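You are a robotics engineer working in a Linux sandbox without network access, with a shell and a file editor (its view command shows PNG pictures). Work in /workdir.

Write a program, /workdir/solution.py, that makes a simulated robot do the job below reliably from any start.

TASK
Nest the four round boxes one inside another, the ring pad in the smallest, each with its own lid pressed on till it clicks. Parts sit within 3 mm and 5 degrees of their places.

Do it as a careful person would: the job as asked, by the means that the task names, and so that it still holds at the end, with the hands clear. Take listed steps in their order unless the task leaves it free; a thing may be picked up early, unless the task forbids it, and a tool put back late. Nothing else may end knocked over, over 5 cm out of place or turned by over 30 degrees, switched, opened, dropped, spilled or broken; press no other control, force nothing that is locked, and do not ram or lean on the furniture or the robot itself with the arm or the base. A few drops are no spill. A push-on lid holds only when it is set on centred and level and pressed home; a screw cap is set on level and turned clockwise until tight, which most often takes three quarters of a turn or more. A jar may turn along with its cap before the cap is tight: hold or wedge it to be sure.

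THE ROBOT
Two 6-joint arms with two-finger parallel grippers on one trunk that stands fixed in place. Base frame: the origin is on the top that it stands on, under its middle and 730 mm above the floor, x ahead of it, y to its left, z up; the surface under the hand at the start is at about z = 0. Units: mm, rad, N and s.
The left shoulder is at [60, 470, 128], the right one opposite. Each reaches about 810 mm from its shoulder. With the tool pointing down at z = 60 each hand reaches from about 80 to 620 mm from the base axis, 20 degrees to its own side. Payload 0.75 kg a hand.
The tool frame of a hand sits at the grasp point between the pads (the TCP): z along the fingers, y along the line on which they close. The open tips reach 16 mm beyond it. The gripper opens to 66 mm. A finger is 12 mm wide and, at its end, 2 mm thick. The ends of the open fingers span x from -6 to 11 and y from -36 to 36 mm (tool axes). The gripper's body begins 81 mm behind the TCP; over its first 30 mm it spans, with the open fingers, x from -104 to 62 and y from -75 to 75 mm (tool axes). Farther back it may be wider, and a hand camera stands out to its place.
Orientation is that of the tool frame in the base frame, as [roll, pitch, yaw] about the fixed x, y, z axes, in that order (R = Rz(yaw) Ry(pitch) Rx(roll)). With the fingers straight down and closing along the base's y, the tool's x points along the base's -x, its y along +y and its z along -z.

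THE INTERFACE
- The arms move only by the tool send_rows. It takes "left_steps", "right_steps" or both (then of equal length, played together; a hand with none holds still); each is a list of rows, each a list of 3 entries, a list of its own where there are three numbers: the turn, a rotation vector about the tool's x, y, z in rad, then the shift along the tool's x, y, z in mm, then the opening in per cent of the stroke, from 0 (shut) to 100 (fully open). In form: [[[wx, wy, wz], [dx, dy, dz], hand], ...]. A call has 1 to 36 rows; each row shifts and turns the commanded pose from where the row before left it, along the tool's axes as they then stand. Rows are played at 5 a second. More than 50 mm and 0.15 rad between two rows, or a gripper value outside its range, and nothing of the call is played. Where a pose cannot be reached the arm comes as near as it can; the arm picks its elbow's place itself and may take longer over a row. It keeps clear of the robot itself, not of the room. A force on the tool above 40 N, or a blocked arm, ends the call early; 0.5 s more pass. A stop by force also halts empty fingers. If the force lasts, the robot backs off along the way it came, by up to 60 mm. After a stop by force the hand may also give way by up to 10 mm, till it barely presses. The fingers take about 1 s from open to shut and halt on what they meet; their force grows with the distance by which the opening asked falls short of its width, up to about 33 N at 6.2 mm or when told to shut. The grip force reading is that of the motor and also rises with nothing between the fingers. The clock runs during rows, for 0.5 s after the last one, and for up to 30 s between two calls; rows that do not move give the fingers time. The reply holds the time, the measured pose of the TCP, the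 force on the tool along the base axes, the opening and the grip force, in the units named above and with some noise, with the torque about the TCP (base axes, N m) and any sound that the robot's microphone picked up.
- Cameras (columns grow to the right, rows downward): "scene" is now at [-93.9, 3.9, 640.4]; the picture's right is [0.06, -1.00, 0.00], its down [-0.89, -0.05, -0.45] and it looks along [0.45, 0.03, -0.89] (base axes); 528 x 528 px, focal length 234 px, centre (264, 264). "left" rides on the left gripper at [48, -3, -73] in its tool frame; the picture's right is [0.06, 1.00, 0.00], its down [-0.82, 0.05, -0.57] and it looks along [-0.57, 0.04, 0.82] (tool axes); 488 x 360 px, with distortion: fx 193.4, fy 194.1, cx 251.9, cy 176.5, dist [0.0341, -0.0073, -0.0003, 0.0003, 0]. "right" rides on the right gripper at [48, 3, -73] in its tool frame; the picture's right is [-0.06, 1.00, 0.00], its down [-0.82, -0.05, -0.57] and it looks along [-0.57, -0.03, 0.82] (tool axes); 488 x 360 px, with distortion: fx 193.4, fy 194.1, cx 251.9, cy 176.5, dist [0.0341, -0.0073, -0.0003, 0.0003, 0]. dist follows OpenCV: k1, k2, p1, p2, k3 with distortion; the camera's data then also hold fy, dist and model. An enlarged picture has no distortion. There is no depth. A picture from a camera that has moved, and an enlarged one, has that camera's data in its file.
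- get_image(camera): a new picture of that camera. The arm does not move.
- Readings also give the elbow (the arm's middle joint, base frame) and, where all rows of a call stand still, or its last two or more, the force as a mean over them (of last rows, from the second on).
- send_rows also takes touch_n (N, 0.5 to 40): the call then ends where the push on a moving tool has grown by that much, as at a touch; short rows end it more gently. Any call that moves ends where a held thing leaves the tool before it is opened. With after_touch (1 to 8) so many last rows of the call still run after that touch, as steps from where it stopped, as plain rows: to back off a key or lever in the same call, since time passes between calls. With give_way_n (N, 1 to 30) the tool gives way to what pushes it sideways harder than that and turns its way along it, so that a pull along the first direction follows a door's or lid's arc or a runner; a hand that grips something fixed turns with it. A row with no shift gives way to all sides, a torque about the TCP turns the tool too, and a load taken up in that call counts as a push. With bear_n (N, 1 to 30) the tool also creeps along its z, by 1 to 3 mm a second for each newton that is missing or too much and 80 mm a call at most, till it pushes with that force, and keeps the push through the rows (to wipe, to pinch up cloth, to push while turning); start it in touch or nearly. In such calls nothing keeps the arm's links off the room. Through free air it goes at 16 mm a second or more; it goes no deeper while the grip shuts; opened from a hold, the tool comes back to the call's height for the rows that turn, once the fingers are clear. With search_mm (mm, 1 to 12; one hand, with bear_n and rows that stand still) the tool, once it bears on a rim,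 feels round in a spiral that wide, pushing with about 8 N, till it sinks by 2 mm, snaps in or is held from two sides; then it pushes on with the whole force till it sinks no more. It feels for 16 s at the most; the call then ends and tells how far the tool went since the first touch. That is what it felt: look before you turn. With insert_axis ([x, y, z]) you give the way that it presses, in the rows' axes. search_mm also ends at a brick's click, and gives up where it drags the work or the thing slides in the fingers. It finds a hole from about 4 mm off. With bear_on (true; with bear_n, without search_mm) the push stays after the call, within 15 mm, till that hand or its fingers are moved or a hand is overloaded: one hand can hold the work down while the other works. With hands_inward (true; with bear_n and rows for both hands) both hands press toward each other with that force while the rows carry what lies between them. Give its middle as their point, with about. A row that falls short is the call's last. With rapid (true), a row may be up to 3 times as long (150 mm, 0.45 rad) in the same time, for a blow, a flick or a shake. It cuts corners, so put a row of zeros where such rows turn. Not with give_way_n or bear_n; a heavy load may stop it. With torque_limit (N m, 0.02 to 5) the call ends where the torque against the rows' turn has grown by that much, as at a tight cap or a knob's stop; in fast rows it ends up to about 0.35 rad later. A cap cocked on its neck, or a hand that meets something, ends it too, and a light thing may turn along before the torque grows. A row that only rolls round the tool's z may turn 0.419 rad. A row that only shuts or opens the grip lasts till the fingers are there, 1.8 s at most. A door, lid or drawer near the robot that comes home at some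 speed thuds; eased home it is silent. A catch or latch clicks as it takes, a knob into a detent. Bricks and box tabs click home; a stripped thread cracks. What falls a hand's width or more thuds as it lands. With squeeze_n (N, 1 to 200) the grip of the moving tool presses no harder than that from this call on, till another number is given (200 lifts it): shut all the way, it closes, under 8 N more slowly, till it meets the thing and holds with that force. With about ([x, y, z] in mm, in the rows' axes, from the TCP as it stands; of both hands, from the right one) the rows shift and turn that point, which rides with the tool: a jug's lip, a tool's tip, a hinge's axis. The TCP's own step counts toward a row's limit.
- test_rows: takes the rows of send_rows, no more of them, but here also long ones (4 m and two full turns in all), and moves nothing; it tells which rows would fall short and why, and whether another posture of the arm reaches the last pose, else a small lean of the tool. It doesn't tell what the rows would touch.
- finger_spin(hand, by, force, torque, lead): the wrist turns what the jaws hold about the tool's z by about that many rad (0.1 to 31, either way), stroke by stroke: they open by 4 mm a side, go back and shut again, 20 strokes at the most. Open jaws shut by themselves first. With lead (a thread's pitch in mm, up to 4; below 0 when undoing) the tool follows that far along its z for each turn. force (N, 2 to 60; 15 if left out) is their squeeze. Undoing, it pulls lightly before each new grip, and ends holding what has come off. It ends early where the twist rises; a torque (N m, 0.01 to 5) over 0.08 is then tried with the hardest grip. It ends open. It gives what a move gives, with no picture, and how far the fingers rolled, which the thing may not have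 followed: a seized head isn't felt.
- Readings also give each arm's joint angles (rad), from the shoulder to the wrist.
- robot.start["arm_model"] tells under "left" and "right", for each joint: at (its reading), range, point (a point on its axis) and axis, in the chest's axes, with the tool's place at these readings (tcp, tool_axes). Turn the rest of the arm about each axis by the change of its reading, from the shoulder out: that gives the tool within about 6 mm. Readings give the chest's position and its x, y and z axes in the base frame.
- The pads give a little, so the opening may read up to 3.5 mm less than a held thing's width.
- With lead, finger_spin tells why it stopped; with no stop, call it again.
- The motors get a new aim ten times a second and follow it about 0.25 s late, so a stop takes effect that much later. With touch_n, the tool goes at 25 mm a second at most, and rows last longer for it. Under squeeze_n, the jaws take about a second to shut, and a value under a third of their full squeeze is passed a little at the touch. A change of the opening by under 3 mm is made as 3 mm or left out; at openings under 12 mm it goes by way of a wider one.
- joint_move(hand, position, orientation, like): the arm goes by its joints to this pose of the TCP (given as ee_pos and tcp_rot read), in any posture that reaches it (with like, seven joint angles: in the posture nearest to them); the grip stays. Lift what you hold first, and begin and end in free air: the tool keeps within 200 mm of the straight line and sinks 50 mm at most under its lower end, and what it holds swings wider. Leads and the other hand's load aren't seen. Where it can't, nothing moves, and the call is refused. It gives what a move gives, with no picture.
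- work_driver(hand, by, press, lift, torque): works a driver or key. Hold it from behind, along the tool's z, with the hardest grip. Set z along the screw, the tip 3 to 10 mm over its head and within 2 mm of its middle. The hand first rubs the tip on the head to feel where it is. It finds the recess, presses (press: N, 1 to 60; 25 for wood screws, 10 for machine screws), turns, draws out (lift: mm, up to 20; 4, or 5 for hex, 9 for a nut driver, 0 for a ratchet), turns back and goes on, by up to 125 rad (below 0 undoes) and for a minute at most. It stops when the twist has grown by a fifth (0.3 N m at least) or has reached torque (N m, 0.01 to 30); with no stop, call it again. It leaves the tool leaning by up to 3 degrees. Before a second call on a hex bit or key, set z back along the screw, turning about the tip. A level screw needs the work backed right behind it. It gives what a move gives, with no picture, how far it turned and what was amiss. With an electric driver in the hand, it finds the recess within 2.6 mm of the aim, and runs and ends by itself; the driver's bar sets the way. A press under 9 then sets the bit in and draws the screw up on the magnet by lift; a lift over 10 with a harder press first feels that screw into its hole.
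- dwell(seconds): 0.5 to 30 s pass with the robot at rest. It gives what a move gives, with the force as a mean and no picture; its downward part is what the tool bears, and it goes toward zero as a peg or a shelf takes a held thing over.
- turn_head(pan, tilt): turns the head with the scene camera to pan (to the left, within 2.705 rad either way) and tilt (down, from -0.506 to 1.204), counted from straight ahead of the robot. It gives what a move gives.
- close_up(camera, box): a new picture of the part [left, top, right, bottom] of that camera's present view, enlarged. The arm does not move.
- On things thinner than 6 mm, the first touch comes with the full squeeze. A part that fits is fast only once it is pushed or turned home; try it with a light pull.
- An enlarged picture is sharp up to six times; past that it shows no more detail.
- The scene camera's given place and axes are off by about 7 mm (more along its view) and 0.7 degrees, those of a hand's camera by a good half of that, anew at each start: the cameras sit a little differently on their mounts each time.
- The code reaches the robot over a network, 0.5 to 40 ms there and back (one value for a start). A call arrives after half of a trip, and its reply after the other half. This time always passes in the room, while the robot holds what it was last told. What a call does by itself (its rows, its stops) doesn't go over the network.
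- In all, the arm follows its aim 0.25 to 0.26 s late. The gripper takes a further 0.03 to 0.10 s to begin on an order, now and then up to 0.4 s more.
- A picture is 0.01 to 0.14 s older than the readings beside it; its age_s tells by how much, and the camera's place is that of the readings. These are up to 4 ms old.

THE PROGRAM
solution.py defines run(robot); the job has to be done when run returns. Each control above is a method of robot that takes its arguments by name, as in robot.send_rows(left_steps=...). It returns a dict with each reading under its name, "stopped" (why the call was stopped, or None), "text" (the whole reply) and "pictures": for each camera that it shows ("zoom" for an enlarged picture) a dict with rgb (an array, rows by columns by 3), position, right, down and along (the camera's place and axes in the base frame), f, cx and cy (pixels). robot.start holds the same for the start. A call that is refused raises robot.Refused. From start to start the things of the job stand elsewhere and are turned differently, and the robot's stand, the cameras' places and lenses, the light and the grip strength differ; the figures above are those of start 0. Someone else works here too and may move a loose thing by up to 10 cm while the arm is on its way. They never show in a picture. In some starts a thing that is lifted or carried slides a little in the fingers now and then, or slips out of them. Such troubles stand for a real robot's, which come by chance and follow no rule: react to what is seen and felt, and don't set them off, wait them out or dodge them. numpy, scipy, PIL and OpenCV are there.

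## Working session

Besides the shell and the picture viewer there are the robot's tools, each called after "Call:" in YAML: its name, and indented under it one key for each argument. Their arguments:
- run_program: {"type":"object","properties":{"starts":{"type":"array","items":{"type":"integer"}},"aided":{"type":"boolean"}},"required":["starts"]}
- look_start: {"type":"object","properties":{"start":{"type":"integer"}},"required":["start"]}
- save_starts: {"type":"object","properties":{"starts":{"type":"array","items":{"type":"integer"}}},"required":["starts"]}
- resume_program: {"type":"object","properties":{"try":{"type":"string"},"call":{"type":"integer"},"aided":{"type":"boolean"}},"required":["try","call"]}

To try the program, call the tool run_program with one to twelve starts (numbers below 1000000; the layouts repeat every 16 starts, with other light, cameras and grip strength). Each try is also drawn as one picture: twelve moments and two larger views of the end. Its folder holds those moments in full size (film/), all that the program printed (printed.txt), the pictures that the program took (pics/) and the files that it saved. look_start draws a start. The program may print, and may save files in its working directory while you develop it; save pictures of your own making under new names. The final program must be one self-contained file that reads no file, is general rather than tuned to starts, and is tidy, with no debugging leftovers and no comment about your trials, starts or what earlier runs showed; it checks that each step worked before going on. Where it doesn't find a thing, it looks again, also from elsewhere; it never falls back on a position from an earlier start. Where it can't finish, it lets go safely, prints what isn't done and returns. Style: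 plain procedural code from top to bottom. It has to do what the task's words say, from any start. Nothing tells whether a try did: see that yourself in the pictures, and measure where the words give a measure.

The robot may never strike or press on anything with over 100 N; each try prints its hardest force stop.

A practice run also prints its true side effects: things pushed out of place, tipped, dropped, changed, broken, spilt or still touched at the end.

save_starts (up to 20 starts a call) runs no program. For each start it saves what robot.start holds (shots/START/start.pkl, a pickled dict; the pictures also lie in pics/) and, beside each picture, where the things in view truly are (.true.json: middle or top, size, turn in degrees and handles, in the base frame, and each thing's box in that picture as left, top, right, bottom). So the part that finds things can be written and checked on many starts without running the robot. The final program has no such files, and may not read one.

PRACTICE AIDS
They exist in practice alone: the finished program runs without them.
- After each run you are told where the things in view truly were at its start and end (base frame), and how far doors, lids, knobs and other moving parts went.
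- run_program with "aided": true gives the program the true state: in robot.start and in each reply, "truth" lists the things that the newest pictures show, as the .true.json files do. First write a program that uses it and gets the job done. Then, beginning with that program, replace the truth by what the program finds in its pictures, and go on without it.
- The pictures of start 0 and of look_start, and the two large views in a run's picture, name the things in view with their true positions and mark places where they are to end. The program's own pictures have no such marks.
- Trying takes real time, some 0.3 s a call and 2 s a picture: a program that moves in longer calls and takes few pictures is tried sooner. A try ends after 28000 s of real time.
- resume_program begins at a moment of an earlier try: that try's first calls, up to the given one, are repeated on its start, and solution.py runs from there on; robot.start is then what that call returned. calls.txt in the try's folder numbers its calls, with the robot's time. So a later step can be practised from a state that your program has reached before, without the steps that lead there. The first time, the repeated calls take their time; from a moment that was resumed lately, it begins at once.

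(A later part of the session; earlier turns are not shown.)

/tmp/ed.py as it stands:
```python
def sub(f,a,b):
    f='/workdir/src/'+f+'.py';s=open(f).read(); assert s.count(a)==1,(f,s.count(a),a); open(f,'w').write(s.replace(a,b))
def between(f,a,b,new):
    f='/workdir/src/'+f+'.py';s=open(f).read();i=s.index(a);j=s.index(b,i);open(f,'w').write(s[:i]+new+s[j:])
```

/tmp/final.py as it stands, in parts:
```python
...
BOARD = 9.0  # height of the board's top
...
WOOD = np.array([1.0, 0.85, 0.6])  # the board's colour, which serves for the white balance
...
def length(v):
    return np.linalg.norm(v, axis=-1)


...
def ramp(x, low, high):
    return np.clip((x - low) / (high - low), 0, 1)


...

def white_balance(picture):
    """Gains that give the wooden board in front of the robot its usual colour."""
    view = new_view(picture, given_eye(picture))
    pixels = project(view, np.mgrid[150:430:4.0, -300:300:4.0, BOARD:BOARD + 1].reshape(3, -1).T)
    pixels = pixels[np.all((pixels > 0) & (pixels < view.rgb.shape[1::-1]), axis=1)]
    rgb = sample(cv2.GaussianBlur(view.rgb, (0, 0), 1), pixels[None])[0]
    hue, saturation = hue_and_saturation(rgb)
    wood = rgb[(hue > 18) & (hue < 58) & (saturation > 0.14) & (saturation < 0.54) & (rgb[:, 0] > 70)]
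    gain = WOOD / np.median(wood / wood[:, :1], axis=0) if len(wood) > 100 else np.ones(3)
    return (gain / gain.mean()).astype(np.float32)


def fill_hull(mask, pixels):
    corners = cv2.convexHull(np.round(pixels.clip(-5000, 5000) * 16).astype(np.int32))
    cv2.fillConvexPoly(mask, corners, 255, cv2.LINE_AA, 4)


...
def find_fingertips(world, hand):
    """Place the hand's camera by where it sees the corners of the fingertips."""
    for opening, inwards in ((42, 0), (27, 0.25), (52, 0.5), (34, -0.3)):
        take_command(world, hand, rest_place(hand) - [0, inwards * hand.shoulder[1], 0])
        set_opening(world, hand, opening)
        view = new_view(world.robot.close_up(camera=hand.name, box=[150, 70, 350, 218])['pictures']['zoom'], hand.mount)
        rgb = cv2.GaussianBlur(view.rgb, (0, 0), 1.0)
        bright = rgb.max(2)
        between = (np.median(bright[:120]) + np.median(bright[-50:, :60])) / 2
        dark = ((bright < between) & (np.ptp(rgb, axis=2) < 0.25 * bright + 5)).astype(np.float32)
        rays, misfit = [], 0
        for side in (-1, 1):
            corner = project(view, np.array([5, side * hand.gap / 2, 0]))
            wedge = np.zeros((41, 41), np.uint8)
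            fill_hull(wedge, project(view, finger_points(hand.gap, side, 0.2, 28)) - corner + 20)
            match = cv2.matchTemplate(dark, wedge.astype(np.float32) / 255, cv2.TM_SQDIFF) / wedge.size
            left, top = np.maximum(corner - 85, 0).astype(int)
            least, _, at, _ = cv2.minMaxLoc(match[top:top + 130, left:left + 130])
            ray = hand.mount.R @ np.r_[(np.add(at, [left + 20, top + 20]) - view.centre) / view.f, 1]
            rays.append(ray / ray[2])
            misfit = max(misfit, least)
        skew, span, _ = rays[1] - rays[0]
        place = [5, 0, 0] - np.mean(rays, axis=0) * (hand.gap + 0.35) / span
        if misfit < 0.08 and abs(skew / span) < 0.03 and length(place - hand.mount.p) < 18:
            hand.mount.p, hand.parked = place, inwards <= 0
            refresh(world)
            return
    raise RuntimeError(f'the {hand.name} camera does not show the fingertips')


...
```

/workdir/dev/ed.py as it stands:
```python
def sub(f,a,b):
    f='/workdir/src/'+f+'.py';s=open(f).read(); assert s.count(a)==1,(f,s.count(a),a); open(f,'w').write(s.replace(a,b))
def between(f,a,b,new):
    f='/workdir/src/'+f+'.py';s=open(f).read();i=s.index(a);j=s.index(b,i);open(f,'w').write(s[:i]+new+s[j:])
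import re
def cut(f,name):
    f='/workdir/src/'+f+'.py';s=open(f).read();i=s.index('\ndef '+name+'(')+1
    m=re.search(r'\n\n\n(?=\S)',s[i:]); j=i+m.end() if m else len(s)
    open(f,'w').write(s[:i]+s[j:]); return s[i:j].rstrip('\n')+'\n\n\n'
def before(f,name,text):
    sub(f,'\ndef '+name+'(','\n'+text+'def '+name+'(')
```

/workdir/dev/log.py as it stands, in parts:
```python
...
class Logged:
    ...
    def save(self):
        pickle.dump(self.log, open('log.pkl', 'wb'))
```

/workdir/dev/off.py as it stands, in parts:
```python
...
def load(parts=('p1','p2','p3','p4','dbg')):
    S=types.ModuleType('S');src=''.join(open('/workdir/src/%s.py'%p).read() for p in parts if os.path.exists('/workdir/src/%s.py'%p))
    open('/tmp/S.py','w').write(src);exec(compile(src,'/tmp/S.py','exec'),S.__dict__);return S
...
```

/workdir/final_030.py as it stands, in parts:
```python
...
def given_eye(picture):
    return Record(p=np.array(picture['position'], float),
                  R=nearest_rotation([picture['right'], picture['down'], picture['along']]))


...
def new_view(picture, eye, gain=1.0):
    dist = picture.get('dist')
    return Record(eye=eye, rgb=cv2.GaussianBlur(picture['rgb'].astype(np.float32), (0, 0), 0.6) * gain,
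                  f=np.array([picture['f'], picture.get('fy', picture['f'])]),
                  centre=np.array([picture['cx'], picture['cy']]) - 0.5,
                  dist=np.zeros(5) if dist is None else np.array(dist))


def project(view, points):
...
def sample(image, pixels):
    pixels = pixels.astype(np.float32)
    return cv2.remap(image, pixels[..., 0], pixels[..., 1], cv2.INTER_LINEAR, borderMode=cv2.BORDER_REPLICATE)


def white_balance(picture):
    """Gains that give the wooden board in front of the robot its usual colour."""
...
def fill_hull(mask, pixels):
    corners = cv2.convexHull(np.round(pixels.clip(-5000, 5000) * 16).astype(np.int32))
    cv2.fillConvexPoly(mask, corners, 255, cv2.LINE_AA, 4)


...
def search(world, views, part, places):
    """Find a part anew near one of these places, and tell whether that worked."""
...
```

Call:
run_program:
  starts: [40001,40002,40003,40004,40005,40006,40007,40008,40009,40010,40011,40012]

```text
start 40001: the program ran to its end; ended at 489 s after 328 calls; force stops 0; side effects: none; picture: runs/030_start40001/film.png
truly, at the start (base frame, mm): pink round box middle [147.0, -266.0, 45.0], turned -121.0 degrees; yellow round box middle [440.0, 147.0, 34.0], turned 15.0 degrees; purple round box middle [143.0, -8.0, 22.0], turned -97.0 degrees; ring pad middle [169.0, 77.0, 20.0], turned 113.0 degrees; teal round lid middle [223.0, 299.0, 28.0], turned 69.0 degrees; pink round lid middle [393.0, -229.0, 26.0], turned 81.0 degrees; yellow round lid middle [412.0, 284.0, 25.0], turned 29.0 degrees; purple round lid middle [446.0, -8.0, 23.0], turned 94.0 degrees; teal round box middle [295.0, 5.0, 57.0], turned -90.0 degrees; round box board middle [295.0, 5.0, 5.0], turned 90.0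 degrees
truly, at the end (base frame, mm): teal round lid middle [294.0, 6.0, 103.0], turned 53.0 degrees

start 40002: the program ran to its end; ended at 785 s after 362 calls; force stops 0; side effects: none; picture: runs/030_start40002/film.png
truly, at the start (base frame, mm): pink round box middle [249.0, -391.0, 43.0], turned 157.0 degrees; yellow round box middle [486.0, 102.0, 34.0], turned 10.0 degrees; purple round box middle [204.0, -128.0, 22.0], turned 159.0 degrees; ring pad middle [237.0, 45.0, 20.0], turned 89.0 degrees; teal round lid middle [289.0, 256.0, 28.0], turned -72.0 degrees; pink round lid middle [484.0, -298.0, 26.0], turned -35.0 degrees; yellow round lid middle [480.0, 264.0, 23.0], turned -47.0 degrees; purple round lid middle [306.0, -182.0, 23.0], turned -19.0 degrees; teal round box middle [345.0, -45.0, 57.0], turned -90.0 degrees; round box board middle [345.0, -45.0, 5.0], turned 90.0 degrees
truly, at the end (base frame, mm): pink round box middle [354.0, -46.0, 48.0], turned -157.0 degrees; yellow round box middle [362.0, -49.0, 40.0], turned -7.0 degrees; teal round lid middle [289.0, 256.0, 28.0], turned -72.0 degrees; pink round lid middle [484.0, -298.0, 26.0], turned -35.0 degrees; yellow round lid middle [363.0, -45.0, 89.0], turned -83.0 degrees; purple round lid middle [361.0, -50.0, 47.0], turned -14.0 degrees; teal round box middle [345.0, -43.0, 57.0], turned -89.0 degrees; round box board middle [345.0, -45.0, 5.0], turned 90.0 degrees
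Setback: the left arm was stopped: stopped in row 27 (left hand): the held thing left the tool; the commanded pose is now the measured one
Setback: no hand can take the yellow lid to its place
Setback: no hand can take the yellow lid to its place
Setback: no hand can take the yellow lid to its place
Setback: no hand can take the yellow lid to its place
Setback: no hand can take the yellow lid to its place
Setback: no hand can take the yellow lid to its place
Not done: the lid on the yellow box
Not done: the yellow box in the middle of the pink one
Not done: the lid on the pink box
Not done: the pink box in the middle of the teal one
Not done: the lid on the teal box

start 40003: the program ran to its end; ended at 637 s after 427 calls; force stops 0; side effects: none; picture: runs/030_start40003/film.png
truly, at the start (base frame, mm): pink round box middle [136.0, -297.0, 45.0], turned 104.0 degrees; yellow round box middle [459.0, 117.0, 33.0], turned 103.0 degrees; purple round box middle [196.0, -159.0, 22.0], turned -119.0 degrees; ring pad middle [183.0, 91.0, 20.0], turned 167.0 degrees; teal round lid middle [233.0, 240.0, 28.0], turned -90.0 degrees; pink round lid middle [400.0, -288.0, 26.0], turned 35.0 degrees; yellow round lid middle [429.0, 346.0, 21.0], turned 129.0 degrees; purple round lid middle [432.0, 8.0, 23.0], turned 28.0 degrees; teal round box middle [295.0, 5.0, 57.0], turned -90.0 degrees; round box board middle [295.0, 5.0, 5.0], turned 90.0 degrees
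truly, at the end (base frame, mm): teal round lid middle [295.0, 7.0, 103.0], turned -100.0 degrees
Setback: the purple lid is not where it should be
Setback: the fingers missed the yellow box

start 40004: the program ran to its end; ended at 494 s after 330 calls; force stops 0; side effects: none; picture: runs/030_start40004/film.png
truly, at the start (base frame, mm): pink round box middle [173.0, -255.0, 45.0], turned 161.0 degrees; yellow round box middle [449.0, 114.0, 34.0], turned 92.0 degrees; purple round box middle [151.0, -38.0, 22.0], turned 177.0 degrees; ring pad middle [149.0, 58.0, 20.0], turned 69.0 degrees; teal round lid middle [233.0, 240.0, 28.0], turned -90.0 degrees; pink round lid middle [387.0, -182.0, 26.0], turned 103.0 degrees; yellow round lid middle [393.0, 354.0, 22.0], turned 113.0 degrees; purple round lid middle [366.0, -337.0, 20.0], turned -168.0 degrees; teal round box middle [295.0, 5.0, 57.0], turned -90.0 degrees; round box board middle [295.0, 5.0, 5.0], turned 90.0 degrees
truly, at the end (base frame, mm): teal round lid middle [295.0, 5.0, 103.0], turned -101.0 degrees

start 40005: the program ran to its end; ended at 497 s after 330 calls; force stops 0; side effects: none; picture: runs/030_start40005/film.png
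truly, at the start (base frame, mm): pink round box middle [170.0, -280.0, 45.0], turned -28.0 degrees; yellow round box middle [390.0, 170.0, 34.0], turned -90.0 degrees; purple round box middle [190.0, -120.0, 22.0], turned -90.0 degrees; ring pad middle [147.0, -23.0, 20.0], turned 41.0 degrees; teal round lid middle [219.0, 325.0, 28.0], turned 31.0 degrees; pink round lid middle [392.0, -256.0, 26.0], turned -48.0 degrees; yellow round lid middle [426.0, 288.0, 25.0], turned 28.0 degrees; purple round lid middle [405.0, -105.0, 23.0], turned -90.0 degrees; teal round box middle [295.0, 5.0, 57.0], turned -90.0 degrees; round box board middle [295.0, 5.0, 5.0], turned 90.0 degrees
truly, at the end (base frame, mm): teal round lid middle [296.0, 5.0, 103.0], turned 10.0 degrees

start 40006: the program ran to its end; ended at 694 s after 720 calls; force stops 0; side effects: none; picture: runs/030_start40006/film.png
truly, at the start (base frame, mm): pink round box middle [184.0, -282.0, 45.0], turned 88.0 degrees; yellow round box middle [450.0, 141.0, 34.0], turned 77.0 degrees; purple round box middle [159.0, -158.0, 22.0], turned 40.0 degrees; ring pad middle [175.0, 23.0, 20.0], turned 5.0 degrees; teal round lid middle [223.0, 302.0, 28.0], turned -56.0 degrees; pink round lid middle [353.0, -273.0, 26.0], turned 5.0 degrees; yellow round lid middle [441.0, 296.0, 25.0], turned 149.0 degrees; purple round lid middle [435.0, -95.0, 23.0], turned 74.0 degrees; teal round box middle [295.0, 5.0, 57.0], turned -90.0 degrees; round box board middle [295.0, 5.0, 5.0], turned 90.0 degrees
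truly, at the end (base frame, mm): pink round box middle [184.0, -282.0, 45.0], turned 88.0 degrees; yellow round box middle [450.0, 141.0, 34.0], turned 77.0 degrees; purple round box middle [159.0, -158.0, 22.0], turned 40.0 degrees; ring pad middle [175.0, 23.0, 20.0], turned 5.0 degrees; teal round lid middle [223.0, 302.0, 28.0], turned -56.0 degrees; pink round lid middle [353.0, -273.0, 26.0], turned 5.0 degrees; yellow round lid middle [441.0, 296.0, 25.0], turned 149.0 degrees; purple round lid middle [435.0, -95.0, 23.0], turned 74.0 degrees
ht camera does not show the fingertips
Setback: the right camera does not show the fingertips
Setback: the right camera does not show the fingertips
Setback: the right camera does not show the fingertips
Setback: the right camera does not show the fingertips
Setback: the right camera does not show the fingertips
Setback: the right camera does not show the fingertips
Setback: the right camera does not show the fingertips
Setback: the right camera does not show the fingertips
Setback: the right camera does not show the fingertips
Setback: the right camera does not show the fingertips
Setback: the right camera does not show the fingertips
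Setback: the right camera does not show the fingertips
Setback: the right camera does not show the fingertips
Setback: the right camera does not show the fingertips
Setback: the right camera does not show the fingertips
Setback: the right camera does not show the fingertips
Setback: the right camera does not show the fingertips
Setback: the right camera does not show the fingertips
Setback: the right camera does not show the fingertips
Setback: the right camera does not show the fingertips
Setback: the right camera does not show the fingertips
Setback: the right camera does not show the fingertips
Setback: the right camera does not show the fingertips
Setback: the right camera does not show the fingertips
Setback: the right camera does not show the fingertips
Setback: the right camera does not show the fingertips
Setback: the right camera does not show the fingertips
Setback: the right camera does not show the fingertips
Setback: the right camera does not show the fingertips
Setback: the right camera does not show the fingertips
Setback: the right camera does not show the fingertips
Setback: the right camera does not show the fingertips
Setback: the right camera does not show the fingertips
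Setback: the right camera does not show the fingertips
Setback: the right camera does not show the fingertips
Setback: the right camera does not show the fingertips
Setback: the right camera does not show the fingertips
Not done: the ring pad in the purple box
Not done: the lid on the purple box
Not done: the pink box in the teal one
Not done: the yellow box in the pink one
Not done: the purple box in the middle of the yellow one
Not done: the lid on the yellow box
Not done: the yellow box in the middle of the pink one
Not done: the lid on the pink box
Not done: the pink box in the middle of the teal one
Not done: the lid on the teal box

start 40007: the program ran to its end; ended at 632 s after 419 calls; force stops 0; side effects: none; picture: runs/030_start40007/film.png
truly, at the start (base frame, mm): pink round box middle [246.0, -269.0, 45.0], turned -157.0 degrees; yellow round box middle [479.0, 212.0, 34.0], turned -130.0 degrees; purple round box middle [206.0, 89.0, 22.0], turned 124.0 degrees; ring pad middle [230.0, -9.0, 20.0], turned 103.0 degrees; teal round lid middle [280.0, 344.0, 28.0], turned -42.0 degrees; pink round lid middle [432.0, -281.0, 25.0], turned 139.0 degrees; yellow round lid middle [486.0, 356.0, 23.0], turned -148.0 degrees; purple round lid middle [480.0, 79.0, 23.0], turned 104.0 degrees; teal round box middle [345.0, 55.0, 57.0], turned -90.0 degrees; round box board middle [345.0, 55.0, 5.0], turned 90.0 degrees
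truly, at the end (base frame, mm): teal round lid middle [343.0, 55.0, 103.0], turned -68.0 degrees; teal round box middle [343.0, 55.0, 57.0], turned -91.0 degrees; round box board middle [345.0, 55.0, 5.0], turned 90.0 degrees

start 40008: the program ran to its end; ended at 569 s after 360 calls; force stops 0; side effects: none; picture: runs/030_start40008/film.png
truly, at the start (base frame, mm): pink round box middle [172.0, -287.0, 44.0], turned 177.0 degrees; yellow round box middle [460.0, 138.0, 34.0], turned -161.0 degrees; purple round box middle [219.0, -97.0, 22.0], turned -28.0 degrees; ring pad middle [230.0, -13.0, 20.0], turned -103.0 degrees; teal round lid middle [278.0, 210.0, 28.0], turned 81.0 degrees; pink round lid middle [334.0, -379.0, 26.0], turned -13.0 degrees; yellow round lid middle [467.0, 262.0, 25.0], turned -69.0 degrees; purple round lid middle [503.0, -159.0, 23.0], turned 27.0 degrees; teal round box middle [345.0, -45.0, 57.0], turned -90.0 degrees; round box board middle [345.0, -45.0, 5.0], turned 90.0 degrees
truly, at the end (base frame, mm): teal round lid middle [346.0, -42.0, 103.0], turned 70.0 degrees; teal round box middle [346.0, -42.0, 57.0], turned -91.0 degrees; round box board middle [345.0, -45.0, 5.0], turned 90.0 degrees

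start 40009: the program ran to its end; ended at 503 s after 337 calls; force stops 0; side effects: none; picture: runs/030_start40009/film.png
truly, at the start (base frame, mm): pink round box middle [204.0, -212.0, 45.0], turned 162.0 degrees; yellow round box middle [486.0, 155.0, 34.0], turned -7.0 degrees; purple round box middle [201.0, -93.0, 22.0], turned -114.0 degrees; ring pad middle [212.0, 9.0, 20.0], turned 126.0 degrees; teal round lid middle [270.0, 321.0, 28.0], turned -61.0 degrees; pink round lid middle [448.0, -273.0, 26.0], turned -54.0 degrees; yellow round lid middle [493.0, 330.0, 21.0], turned -35.0 degrees; purple round lid middle [495.0, -4.0, 23.0], turned -151.0 degrees; teal round box middle [345.0, 5.0, 57.0], turned -90.0 degrees; round box board middle [345.0, 5.0, 5.0], turned 90.0 degrees
truly, at the end (base frame, mm): teal round lid middle [344.0, 7.0, 103.0], turned -84.0 degrees

start 40010: the program ran to its end; ended at 505 s after 339 calls; force stops 0; side effects: none; picture: runs/030_start40010/film.png
truly, at the start (base frame, mm): pink round box middle [202.0, -271.0, 45.0], turned -104.0 degrees; yellow round box middle [420.0, 203.0, 34.0], turned 169.0 degrees; purple round box middle [160.0, 37.0, 22.0], turned -93.0 degrees; ring pad middle [170.0, 110.0, 20.0], turned -90.0 degrees; teal round lid middle [233.0, 240.0, 28.0], turned -90.0 degrees; pink round lid middle [373.0, -277.0, 26.0], turned -74.0 degrees; yellow round lid middle [403.0, 331.0, 25.0], turned -128.0 degrees; purple round lid middle [413.0, -57.0, 23.0], turned 2.0 degrees; teal round box middle [295.0, 5.0, 57.0], turned -90.0 degrees; round box board middle [295.0, 5.0, 5.0], turned 90.0 degrees
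truly, at the end (base frame, mm): teal round lid middle [295.0, 5.0, 103.0], turned -100.0 degrees

start 40011: the program ran to its end; ended at 514 s after 339 calls; force stops 0; side effects: none; picture: runs/030_start40011/film.png
truly, at the start (base frame, mm): pink round box middle [213.0, -243.0, 45.0], turned -172.0 degrees; yellow round box middle [471.0, 153.0, 34.0], turned -4.0 degrees; purple round box middle [201.0, -62.0, 22.0], turned -113.0 degrees; ring pad middle [205.0, 10.0, 20.0], turned 138.0 degrees; teal round lid middle [268.0, 142.0, 28.0], turned -173.0 degrees; pink round lid middle [415.0, -232.0, 26.0], turned 21.0 degrees; yellow round lid middle [432.0, 289.0, 24.0], turned 4.0 degrees; purple round lid middle [497.0, -91.0, 23.0], turned 58.0 degrees; teal round box middle [345.0, -45.0, 57.0], turned -90.0 degrees; round box board middle [345.0, -45.0, 5.0], turned 90.0 degrees
truly, at the end (base frame, mm): teal round lid middle [344.0, -45.0, 103.0], turned -176.0 degrees; teal round box middle [344.0, -45.0, 57.0], turned -89.0 degrees; round box board middle [345.0, -45.0, 5.0], turned 90.0 degrees

start 40012: the program ran to its end; ended at 522 s after 349 calls; force stops 0; side effects: none; picture: runs/030_start40012/film.png
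truly, at the start (base frame, mm): pink round box middle [171.0, -289.0, 45.0], turned -91.0 degrees; yellow round box middle [438.0, 137.0, 34.0], turned -176.0 degrees; purple round box middle [155.0, -62.0, 22.0], turned -47.0 degrees; ring pad middle [170.0, 110.0, 20.0], turned -90.0 degrees; teal round lid middle [220.0, 304.0, 28.0], turned 39.0 degrees; pink round lid middle [430.0, -297.0, 24.0], turned 83.0 degrees; yellow round lid middle [450.0, 303.0, 23.0], turned 23.0 degrees; purple round lid middle [460.0, 38.0, 22.0], turned -144.0 degrees; teal round box middle [295.0, 5.0, 57.0], turned -90.0 degrees; round box board middle [295.0, 5.0, 5.0], turned 90.0 degrees
truly, at the end (base frame, mm): teal round lid middle [293.0, 6.0, 103.0], turned 21.0 degrees
```

```bash
cd /workdir && ls runs/030_start40006/pics | head -24; python3 - <<'E'
import glob
from PIL import Image
fs=[f for f in sorted(glob.glob('/workdir/runs/030_start40006/pics/*.png')) if 'zoom' in f][:8]
M=Image.new('RGB',(488*4,360*2))
for i,f in enumerate(fs): M.paste(Image.open(f).convert('RGB').resize((488,360)),(488*(i%4),360*(i//4)))
M.save('/tmp/m.png'); print(fs, Image.open(fs[0]).size)
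E
head -30 runs/030_start40006/calls.txt | cut -c1-150
```

```text
000_left.json
000_left.png
000_right.json
000_right.png
000_scene.json
000_scene.png
003_zoom.json
003_zoom.png
007_zoom.json
007_zoom.png
010_zoom.json
010_zoom.png
014_zoom.json
014_zoom.png
017_zoom.json
017_zoom.png
024_zoom.json
024_zoom.png
027_zoom.json
027_zoom.png
031_zoom.json
031_zoom.png
034_zoom.json
034_zoom.png
['/workdir/runs/030_start40006/pics/003_zoom.png', '/workdir/runs/030_start40006/pics/007_zoom.png', '/workdir/runs/030_start40006/pics/010_zoom.png', '/workdir/runs/030_start40006/pics/014_zoom.png', '/workdir/runs/030_start40006/pics/017_zoom.png', '/workdir/runs/030_start40006/pics/024_zoom.png', '/workdir/runs/030_start40006/pics/027_zoom.png', '/workdir/runs/030_start40006/pics/031_zoom.png'] (488, 360)
1 1.6 s joint_move
2 3.2 s send_rows
3 3.2 s close_up
4 5.3 s joint_move
5 6.6 s send_rows
6 6.6 s close_up
7 7.8 s joint_move
8 9.1 s send_rows
9 9.1 s close_up
10 10.2 s joint_move
11 11.7 s send_rows
12 11.7 s close_up
13 13.8 s joint_move
14 15.1 s send_rows
15 15.1 s close_up
16 15.8 s joint_move
17 19.1 s send_rows
18 19.9 s joint_move
19 20.6 s joint_move
20 21.8 s send_rows
21 21.8 s close_up
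22 22.5 s joint_move
23 23.8 s send_rows
24 23.8 s close_up
25 25.0 s joint_move
26 26.3 s send_rows
27 26.3 s close_up
28 27.4 s joint_move
29 28.7 s send_rows
30 28.7 s close_up
```

View /tmp/m.png

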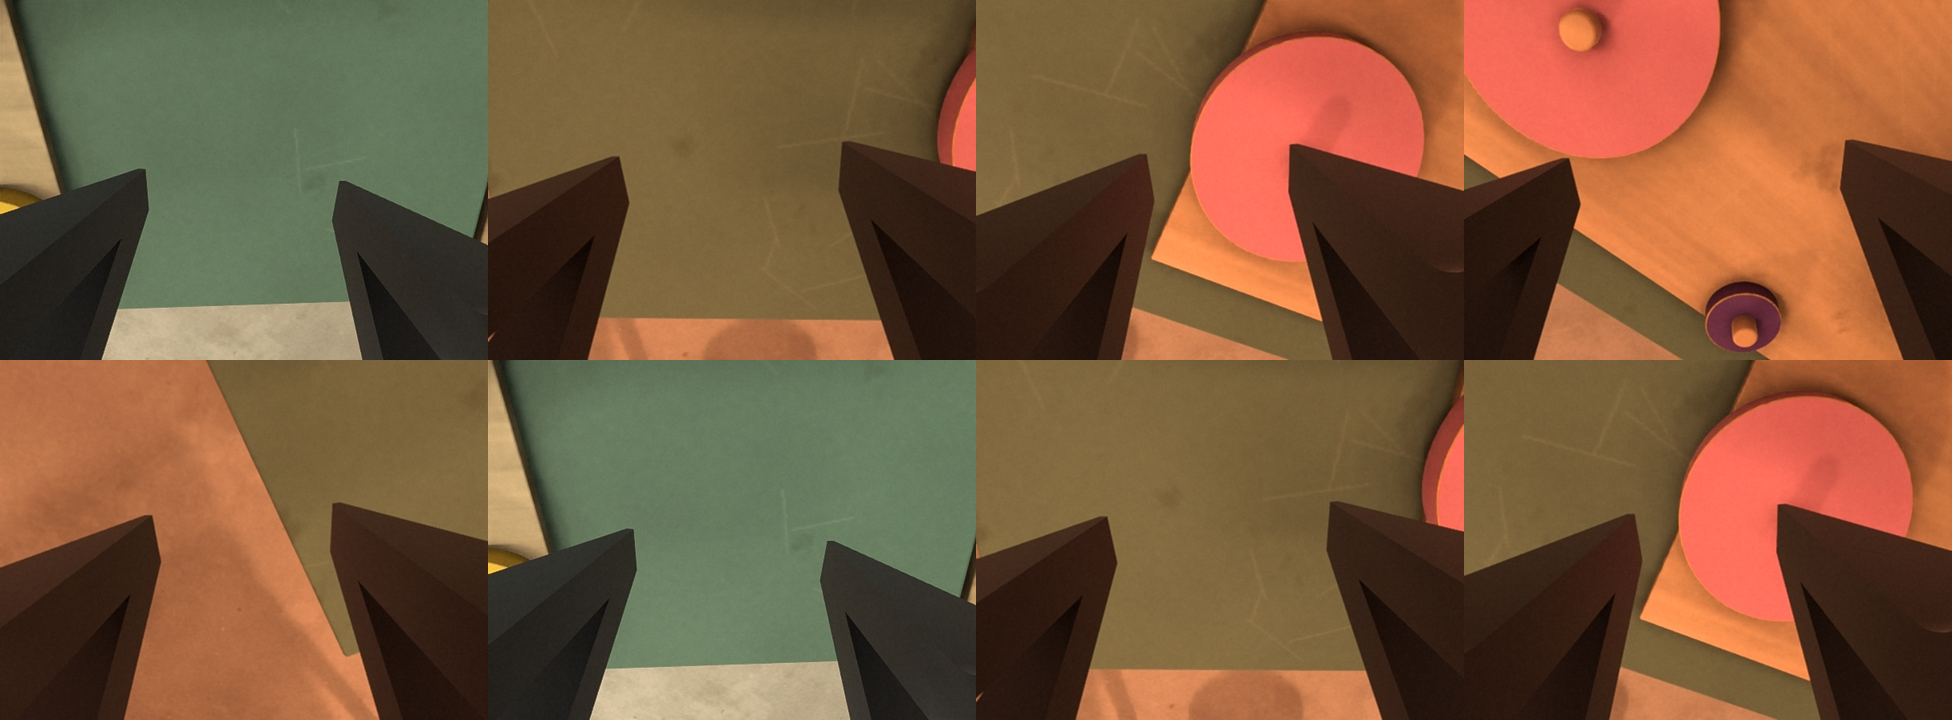

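```bash
cd /workdir && ls shots | wc -l; ls shots | tr '\n' ' '; cat dev/first.py; python3 - <<'E'
from PIL import Image
M=Image.new('RGB',(528+488*2,528))
x=0
for n in ('scene','left','right'):
    im=Image.open('/workdir/runs/030_start40006/pics/000_%s.png'%n).convert('RGB'); M.paste(im,(x,0)); x+=im.size[0]
M.save('/tmp/m.png')
E
```

```text
36
0 1 10 11 12 13 14 15 16 17 18 19 2 20 21 22 23 24 25 26 27 28 29 3 30 31 32 33 34 35 4 5 6 7 8 9 """first.py GLOBS : first survey of each run with the current source, against the truth of the same layout"""
from bench import *
import re
def truth(s):
    T=json.load(open(glob.glob('/workdir/shots/%d/pics/*scene.true.json'%(s%16))[0]));T=T if isinstance(T,list) else T['things']
    return {tname(t['name']):t for t in T}
def one(d):
    s=int(d.split('start')[-1]);out=[]
    def edit(src): return src.replace("    search_all(world, world.views)","    search_all(world, world.views); raise DONE")
    import builtins;builtins.DONE=Done
    S=go(d,edit=edit);w=S.world;T=truth(s);c=w.parts['teal box'].p
    out.append('%s board %s'%(d.split('/')[-1],(w.board-c)[:2].round()))
    for n,p in w.parts.items():
        if not p.known: out.append('   %s unknown'%n);continue
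        if n not in T: continue
        t=T[n];tilt=np.degrees(S.tilt_of(p));hh=(p.h+(14 if p.kind=='lid' else 0))/2
        e=(p.p+hh*p.R[:,2]-c)[:2]-(np.array(t['centre'])-T['teal box']['centre'])[:2]
        b=T['round box board'];tb=(np.abs(np.array(t['centre'])-b['centre'])[:2]-[160,330]).max();mid=p.p+hh*p.R[:,2]
        if tb>-25: out[0]+=' %+.0f'%(S.overhang(w,mid)[0]-tb)
        if abs(tilt-t['tilt'])>2.5: out.append('   %s tilt %.0f true %s err %s beyond %.0f z %.1f %d/%d'%(n,tilt,t['tilt'],e.round(),S.overhang(w,p.p)[0],p.p[2],p.met,p.expected))
    return '\n'.join(out)
if __name__=='__main__':
    import multiprocessing as mp
    ds=sorted(d for g in sys.argv[1].split(',') for d in glob.glob('/workdir/runs/'+g+'*'))
    for o in mp.Pool(2).imap(one,ds): print(o)
```

View /tmp/m.png

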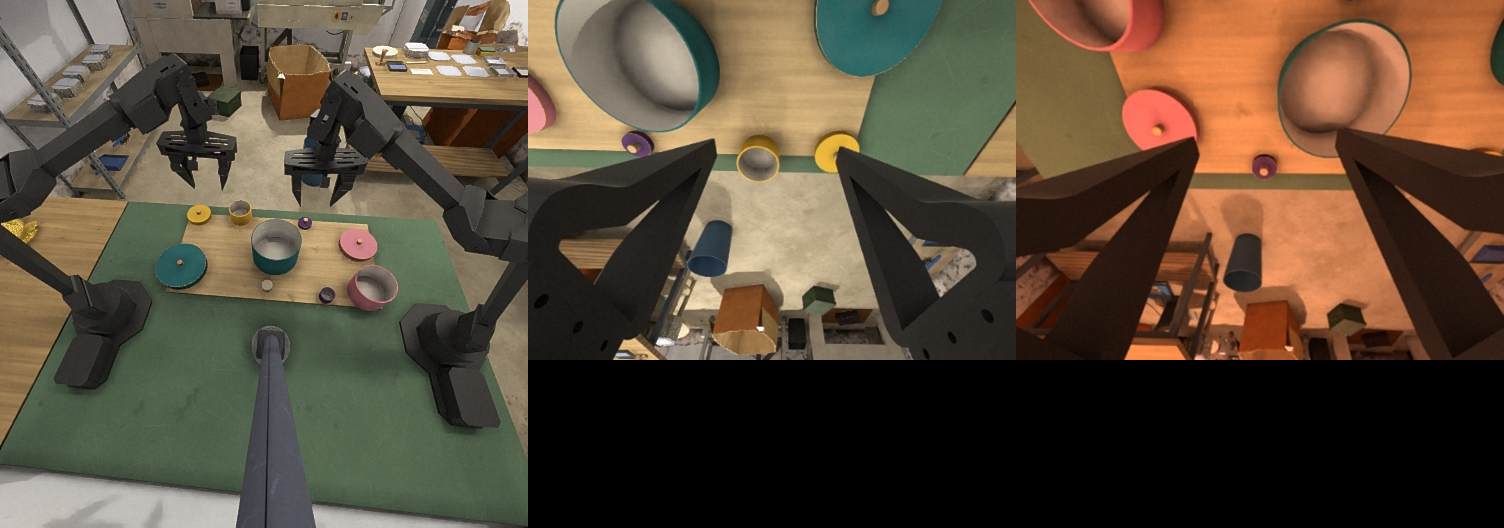

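Call:
save_starts:
  starts: [50001,50002,50003,50004,50005,50006,50007,50008,50009,50010,50011,50012,50013,50014,50015,50016,50017,50018,50019,50020]

```text
shots/50001: start.pkl, pics/000_scene.true.json, pics/000_right.true.json, pics/000_left.true.json
shots/50002: start.pkl, pics/000_scene.true.json, pics/000_right.true.json, pics/000_left.true.json
shots/50003: start.pkl, pics/000_scene.true.json, pics/000_right.true.json, pics/000_left.true.json
shots/50004: start.pkl, pics/000_scene.true.json, pics/000_right.true.json, pics/000_left.true.json
shots/50005: start.pkl, pics/000_scene.true.json, pics/000_right.true.json, pics/000_left.true.json
shots/50006: start.pkl, pics/000_scene.true.json, pics/000_right.true.json, pics/000_left.true.json
shots/50007: start.pkl, pics/000_scene.true.json, pics/000_right.true.json, pics/000_left.true.json
shots/50008: start.pkl, pics/000_scene.true.json, pics/000_right.true.json, pics/000_left.true.json
shots/50009: start.pkl, pics/000_scene.true.json, pics/000_right.true.json, pics/000_left.true.json
shots/50010: start.pkl, pics/000_scene.true.json, pics/000_right.true.json, pics/000_left.true.json
shots/50011: start.pkl, pics/000_scene.true.json, pics/000_right.true.json, pics/000_left.true.json
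shots/50012: start.pkl, pics/000_scene.true.json, pics/000_right.true.json, pics/000_left.true.json
shots/50013: start.pkl, pics/000_scene.true.json, pics/000_right.true.json, pics/000_left.true.json
shots/50014: start.pkl, pics/000_scene.true.json, pics/000_right.true.json, pics/000_left.true.json
shots/50015: start.pkl, pics/000_scene.true.json, pics/000_right.true.json, pics/000_left.true.json
shots/50016: start.pkl, pics/000_scene.true.json, pics/000_right.true.json, pics/000_left.true.json
shots/50017: start.pkl, pics/000_scene.true.json, pics/000_right.true.json, pics/000_left.true.json
shots/50018: start.pkl, pics/000_scene.true.json, pics/000_right.true.json, pics/000_left.true.json
shots/50019: start.pkl, pics/000_scene.true.json, pics/000_right.true.json, pics/000_left.true.json
shots/50020: start.pkl, pics/000_scene.true.json, pics/000_right.true.json, pics/000_left.true.json
```

```bash
cd /workdir && cat > dev/casts.py <<'E'
"""the true colour of the bare board in each start picture"""
import glob,json,sys,re,numpy as np,cv2,pickle,os
sys.path.insert(0,'/workdir')
import importlib.util
sp=importlib.util.spec_from_file_location('S','/workdir/final_030.py');S=importlib.util.module_from_spec(sp);sp.loader.exec_module(S)
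from PIL import Image
np.set_printoptions(precision=2,suppress=True,linewidth=200)
def truth(s):
    T=json.load(open(glob.glob('/workdir/shots/%d/pics/*scene.true.json'%(s%16))[0]));T=T if isinstance(T,list) else T['things']
    return {t['name']:t for t in T}
def pictures():
    seen={}
    for d in glob.glob('/workdir/runs/*_start*')+glob.glob('/workdir/shots/*'):
        s=int(re.search(r'(\d+)$',d).group(1))
        if s in seen or not os.path.exists(d+'/pics/000_scene.png'): continue
        if 'runs' in d and os.path.exists(d+'/calls.txt') and int(d.split('/')[-1][:3])<15: continue
        seen[s]=d
    for s,d in sorted(seen.items()):
        for cam in ('scene','left','right'):
            p=json.load(open(d+'/pics/000_%s.json'%cam)); p['rgb']=np.array(Image.open(d+'/pics/000_%s.png'%cam).convert('RGB'))
            yield s,cam,p
def wood(s,p):
    T=truth(s);c=np.array(T['round box board']['centre'])
    v=S.new_view(p,S.given_eye(p))
    g=np.mgrid[c[0]-145:c[0]+145:5.,c[1]-310:c[1]+310:5.,9:10].reshape(3,-1).T
    px=S.project(v,g);ok=np.all((px>0)&(px<v.rgb.shape[1::-1]),1)
    m=np.zeros(v.rgb.shape[:2],np.uint8)
    for n,t in T.items():
        if 'board' in n: continue
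        a=np.arange(12)*np.pi/6;r=t['size'][0]/2+15
        ring=np.c_[np.cos(a)*r,np.sin(a)*r,0*a]+[*t['centre'][:2],0]
        S.fill_hull(m,S.project(v,np.vstack([ring,ring+[0,0,t['size'][2]+15]])))
    px=px[ok];px=px[S.sample(m,px[None])[0]==0]
    rgb=S.sample(v.rgb,px[None])[0];rgb=rgb[rgb.max(1)>0.6*np.percentile(rgb.max(1),80)]
    return np.median(rgb,0)
if __name__=='__main__':
    R=[(s,cam,wood(s,p),S.white_balance(p)) for s,cam,p in pictures()]
    print(len(R)//3,'starts')
    a=np.array([[w[1]/w[0],w[2]/w[0],w.max()] for _,_,w,_ in R])
    print('percentiles',np.percentile(a,[0,1,5,50,95,99,100],axis=0).T)
    z=np.abs(np.log(a)-np.median(np.log(a),0))/(1.48*np.median(np.abs(np.log(a)-np.median(np.log(a),0)),0))
    for i in np.argsort(-z.max(1))[:16]:
        w,g=R[i][2:];print(R[i][0],R[i][1],w,a[i],'z',z[i],'balanced',w*g/(w*g)[0])
E
python3 dev/casts.py
```

```text
169 starts
percentiles [[  0.57   0.79   0.81   0.86   0.9    0.92   0.94]
 [  0.31   0.54   0.56   0.63   0.7    0.73   0.74]
 [100.86 129.7  143.36 170.14 212.9  237.87 254.46]]
40006 right [218.78 125.26  68.38] [  0.57   0.31 218.78] z [13.36 10.83  2.39] balanced [1.   0.76 0.42]
117 left [100.86  88.1   66.68] [  0.87   0.66 100.86] z [0.64 0.77 4.98] balanced [1.   0.85 0.6 ]
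147 scene [166.83 123.74  83.51] [  0.74   0.5  166.83] z [4.78 3.54 0.19] balanced [1.   0.85 0.6 ]
110 left [178.04 133.89  92.15] [  0.75   0.52 178.04] z [4.32 3.02 0.43] balanced [1.   0.85 0.6 ]
149 right [254.46 229.28 177.13] [  0.9    0.7  254.46] z [1.67 1.57 3.83] balanced [1.   0.87 0.61]
31023 right [253.48 216.95 163.82] [  0.86   0.65 253.48] z [0.03 0.42 3.8 ] balanced [1.   0.86 0.61]
54 right [197.28 151.31 103.99] [  0.77   0.53 197.28] z [3.67 2.74 1.41] balanced [1.   0.85 0.59]
58 right [247.91 213.4  163.27] [  0.86   0.66 247.91] z [0.16 0.71 3.58] balanced [1.   0.85 0.61]
131 right [247.06 221.19 167.82] [  0.9    0.68 247.06] z [1.46 1.19 3.55] balanced [1.   0.85 0.6 ]
58 left [242.24 202.01 153.79] [  0.83   0.63 242.24] z [0.89 0.14 3.36] balanced [1.   0.85 0.6 ]
155 right [237.9  199.78 142.86] [  0.84   0.6  237.9 ] z [0.66 0.72 3.19] balanced [1.   0.85 0.6 ]
17 left [121.69 105.78  81.02] [  0.87   0.67 121.69] z [0.48 0.88 3.19] balanced [1.   0.85 0.6 ]
104 scene [237.47 202.51 152.22] [  0.85   0.64 237.47] z [0.15 0.29 3.17] balanced [1.   0.85 0.6 ]
31019 left [173.8  136.25  93.88] [  0.78   0.54 173.8 ] z [2.94 2.36 0.2 ] balanced [1.   0.85 0.59]
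130 right [191.54 179.16 141.04] [  0.94   0.74 191.54] z [2.91 2.44 1.13] balanced [1.   0.85 0.61]
58 scene [230.07 196.77 150.11] [  0.86   0.65 230.07] z [0.06 0.57 2.87] balanced [1.   0.85 0.6 ]
```

```bash
cd /workdir && python3 - <<'E'
import sys; sys.path.insert(0,'dev')
from ed import *
between('p1','def white_balance(picture):','def fill_hull','''def white_balance(picture):
    """Gains that give the wooden board its usual colour. It is most of what lies in front of the robot."""
    view = new_view(picture, given_eye(picture))
    pixels = project(view, np.mgrid[150:430:6.0, -300:300:6.0, BOARD:BOARD + 1].reshape(3, -1).T)
    pixels = pixels[np.all((pixels > 0) & (pixels < view.rgb.shape[1::-1]), axis=1)]
    rgb = sample(cv2.GaussianBlur(view.rgb, (0, 0), 1), pixels[None])[0] + 1
    rgb = rgb[rgb[:, 1] > 0.5 * np.percentile(rgb[:, 1], 80)]
    tints = np.log(rgb / rgb[:, :1])
    alike = length(tints[::8, None] - tints) < 0.1
    gain = WOOD / np.exp(np.median(tints[alike[alike.sum(1).argmax()]], axis=0))
    return (gain / gain.mean()).astype(np.float32)


''')
sub('p2','''        view = new_view(world.robot.close_up(camera=hand.name, box=[150, 70, 350, 218])['pictures']['zoom'], hand.mount)
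''','''        picture = world.robot.close_up(camera=hand.name, box=[150, 70, 350, 218])['pictures']['zoom']
        view = new_view(picture, hand.mount, world.gains[hand.name])
''')
E
python3 dev/final.py /tmp/final.py; cat > dev/wb.py <<'E'
from casts import *
sp=importlib.util.spec_from_file_location('N','/tmp/final.py');N=importlib.util.module_from_spec(sp);sp.loader.exec_module(N)
R=[]
for s,cam,p in pictures():
    w=wood(s,p);g=N.white_balance(p);b=w*g/(w*g)[0];R.append((np.abs(b-S.WOOD).max(),s,cam,b,g))
R.sort(key=lambda r:-r[0])
for r in R[:8]: print(r)
print(np.median([r[0] for r in R]))
E
cd dev && python3 wb.py; cd ..; python3 - <<'E'
import glob
from PIL import Image
fs=sorted(glob.glob('/workdir/runs/030_start40002/pics/*.png'))
print(len(fs),[f[-14:] for f in fs[-45:-30]])
E
grep -n "send_rows" runs/030_start40002/calls.txt | awk '$2>340 && $2<420' | head -30 | tr '\n' ' '
```

```text
unused: []
long: []
lines 1503
(np.float64(0.26856508255004885), 119, 'right', array([1.  , 1.12, 0.53], dtype=float32), array([0.97, 1.24, 0.79], dtype=float32))
(np.float64(0.2645676374435425), 103, 'right', array([1.  , 1.11, 0.53], dtype=float32), array([0.9 , 1.23, 0.86], dtype=float32))
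(np.float64(0.2542258739471436), 151, 'right', array([1.  , 1.1 , 0.53], dtype=float32), array([0.96, 1.22, 0.82], dtype=float32))
(np.float64(0.24691023826599123), 31015, 'right', array([1.  , 1.1 , 0.52], dtype=float32), array([0.91, 1.24, 0.85], dtype=float32))
(np.float64(0.21895446777343752), 40007, 'right', array([1.  , 1.07, 0.53], dtype=float32), array([0.93, 1.23, 0.84], dtype=float32))
(np.float64(0.01626994609832766), 149, 'right', array([1.  , 0.87, 0.61], dtype=float32), array([1.06, 1.02, 0.93], dtype=float32))
(np.float64(0.012967681884765603), 48, 'scene', array([1.  , 0.85, 0.59], dtype=float32), array([1.02, 1.01, 0.97], dtype=float32))
(np.float64(0.012627625465393089), 31023, 'right', array([1.  , 0.86, 0.61], dtype=float32), array([1.02, 1.02, 0.96], dtype=float32))
0.002616369724273704
173 ['s/299_left.png', 's/301_left.png', 's/304_left.png', 's/306_left.png', '/309_right.png', '/311_right.png', 's/314_left.png', 's/319_zoom.png', 's/320_zoom.png', 's/321_zoom.png', 's/322_zoom.png', '/324_right.png', 's/327_left.png', 's/329_left.png', 's/331_left.png']
207:207 347.5 s send_rows 209:209 352.4 s send_rows 210:210 357.6 s send_rows 212:212 361.2 s send_rows 214:214 365.9 s send_rows 216:216 369.3 s send_rows 218:218 373.4 s send_rows 219:219 378.1 s send_rows 221:221 381.8 s send_rows 223:223 385.7 s send_rows 224:224 389.6 s send_rows 226:226 412.9 s send_rows 
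```

View /workdir/runs/030_start40002/film.png

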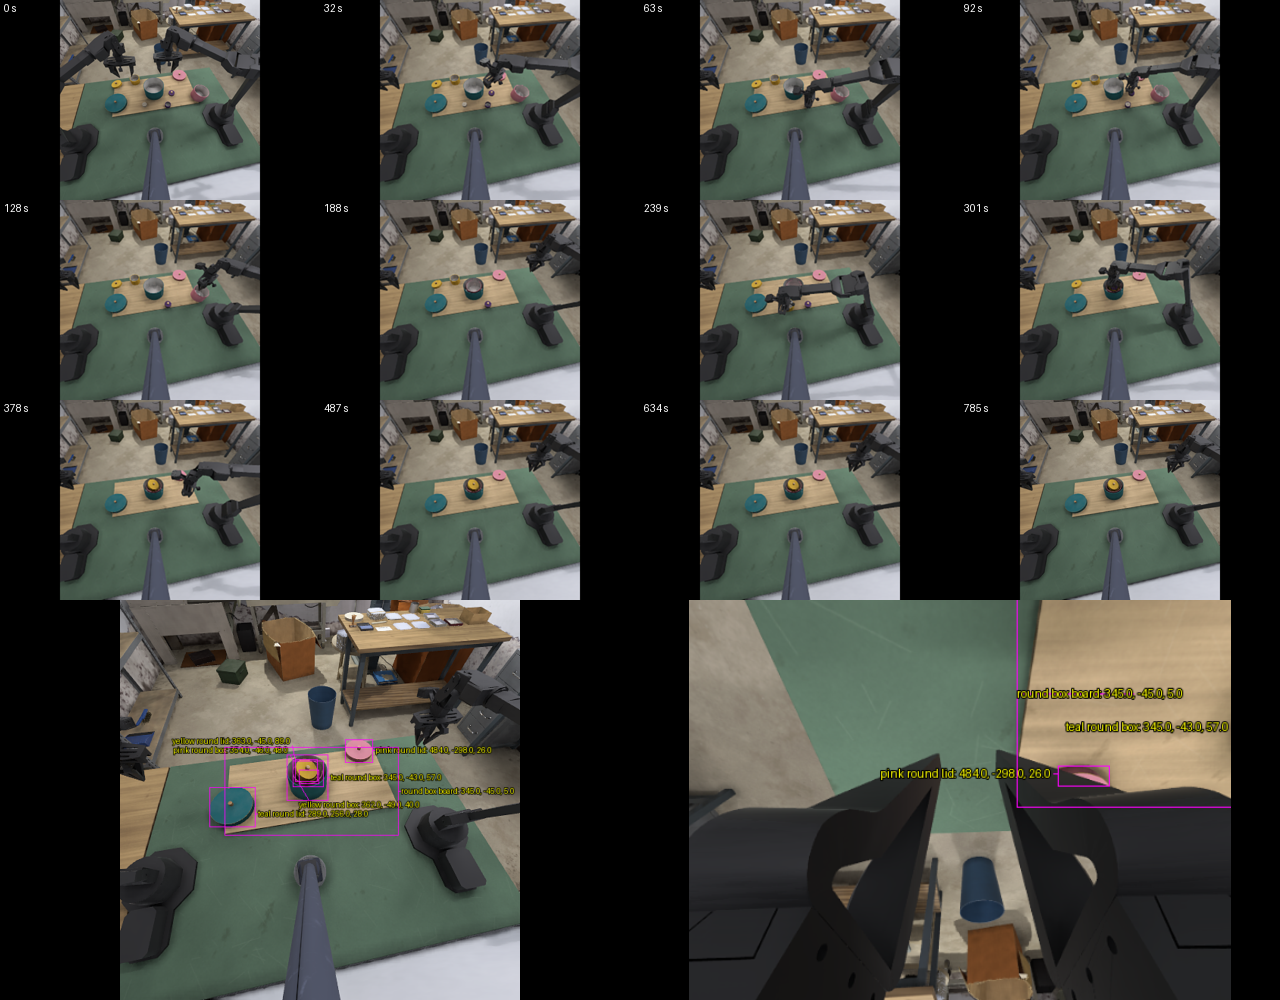

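```bash
cd /workdir && python3 - <<'E'
import sys; sys.path.insert(0,'dev')
from ed import *
between('p1','def white_balance(picture):','def fill_hull','''def white_balance(picture):
    """Gains that give the board its usual colour: it has the commonest tint that wood takes in warm or cold light."""
    view = new_view(picture, given_eye(picture))
    pixels = project(view, np.mgrid[150:430:6.0, -300:300:6.0, BOARD:BOARD + 1].reshape(3, -1).T)
    pixels = pixels[np.all((pixels > 0) & (pixels < view.rgb.shape[1::-1]), axis=1)]
    rgb = sample(cv2.GaussianBlur(view.rgb, (0, 0), 1), pixels[None])[0] + 1
    tints = np.log(rgb / WOOD / (rgb[:, 1:2] / WOOD[1]))[rgb[:, 1] > 0.5 * np.percentile(rgb[:, 1], 80)]
    alike = length(tints[::8, None] - tints) < 0.1
    votes = alike.sum(1) * ramp(np.abs(tints[::8] @ [0.55, 0, 0.83]), 0.4, 0.1)
    gain = np.exp(-np.median(tints[alike[votes.argmax()]], axis=0))
    return (gain / gain.mean()).astype(np.float32)


''')
E
python3 dev/final.py /tmp/final.py; cat > dev/wb.py <<'E'
from casts import *
sp=importlib.util.spec_from_file_location('N','/tmp/final.py');N=importlib.util.module_from_spec(sp);sp.loader.exec_module(N)
P=[(s,cam,p,wood(s,p)) for s,cam,p in pictures()]
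for cast in ([1,1,1],[1.25,.85,.62],[.7,.95,1.25],[1,.88,1],[.92,1.06,.92],[.5,.5,.5]):
    R=[]
    for s,cam,p,w in P:
        q=dict(p,rgb=(p['rgb']*np.array(cast)).clip(0,255).astype(np.uint8));w=(w*cast).clip(0,255)
        g=N.white_balance(q);b=w*g/(w*g)[0];R.append((round(float(np.abs(b-S.WOOD).max()),3),s,cam))
    R.sort(key=lambda r:-r[0])
    print(cast,'bad',sum(r[0]>.05 for r in R),'of',len(R),R[:5])
E
cd dev && python3 wb.py
```

```text
unused: []
long: []
lines 1503
[1, 1, 1] bad 0 of 507 [(0.016, 149, 'right'), (0.014, 48, 'scene'), (0.014, 128, 'scene'), (0.012, 1, 'scene'), (0.012, 112, 'right')]
[1.25, 0.85, 0.62] bad 9 of 507 [(0.194, 31023, 'right'), (0.175, 58, 'right'), (0.116, 104, 'scene'), (0.104, 58, 'left'), (0.075, 155, 'right')]
[0.7, 0.95, 1.25] bad 0 of 507 [(0.017, 149, 'right'), (0.012, 48, 'scene'), (0.011, 1, 'scene'), (0.011, 125, 'left'), (0.011, 128, 'scene')]
[1, 0.88, 1] bad 0 of 507 [(0.015, 149, 'right'), (0.013, 48, 'scene'), (0.012, 125, 'left'), (0.012, 129, 'right'), (0.012, 157, 'scene')]
[0.92, 1.06, 0.92] bad 10 of 507 [(0.255, 151, 'right'), (0.249, 31015, 'right'), (0.193, 14, 'left'), (0.184, 50015, 'left'), (0.181, 63, 'left')]
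[0.5, 0.5, 0.5] bad 0 of 507 [(0.015, 48, 'scene'), (0.015, 128, 'scene'), (0.015, 149, 'right'), (0.014, 129, 'right'), (0.013, 1, 'scene')]
```

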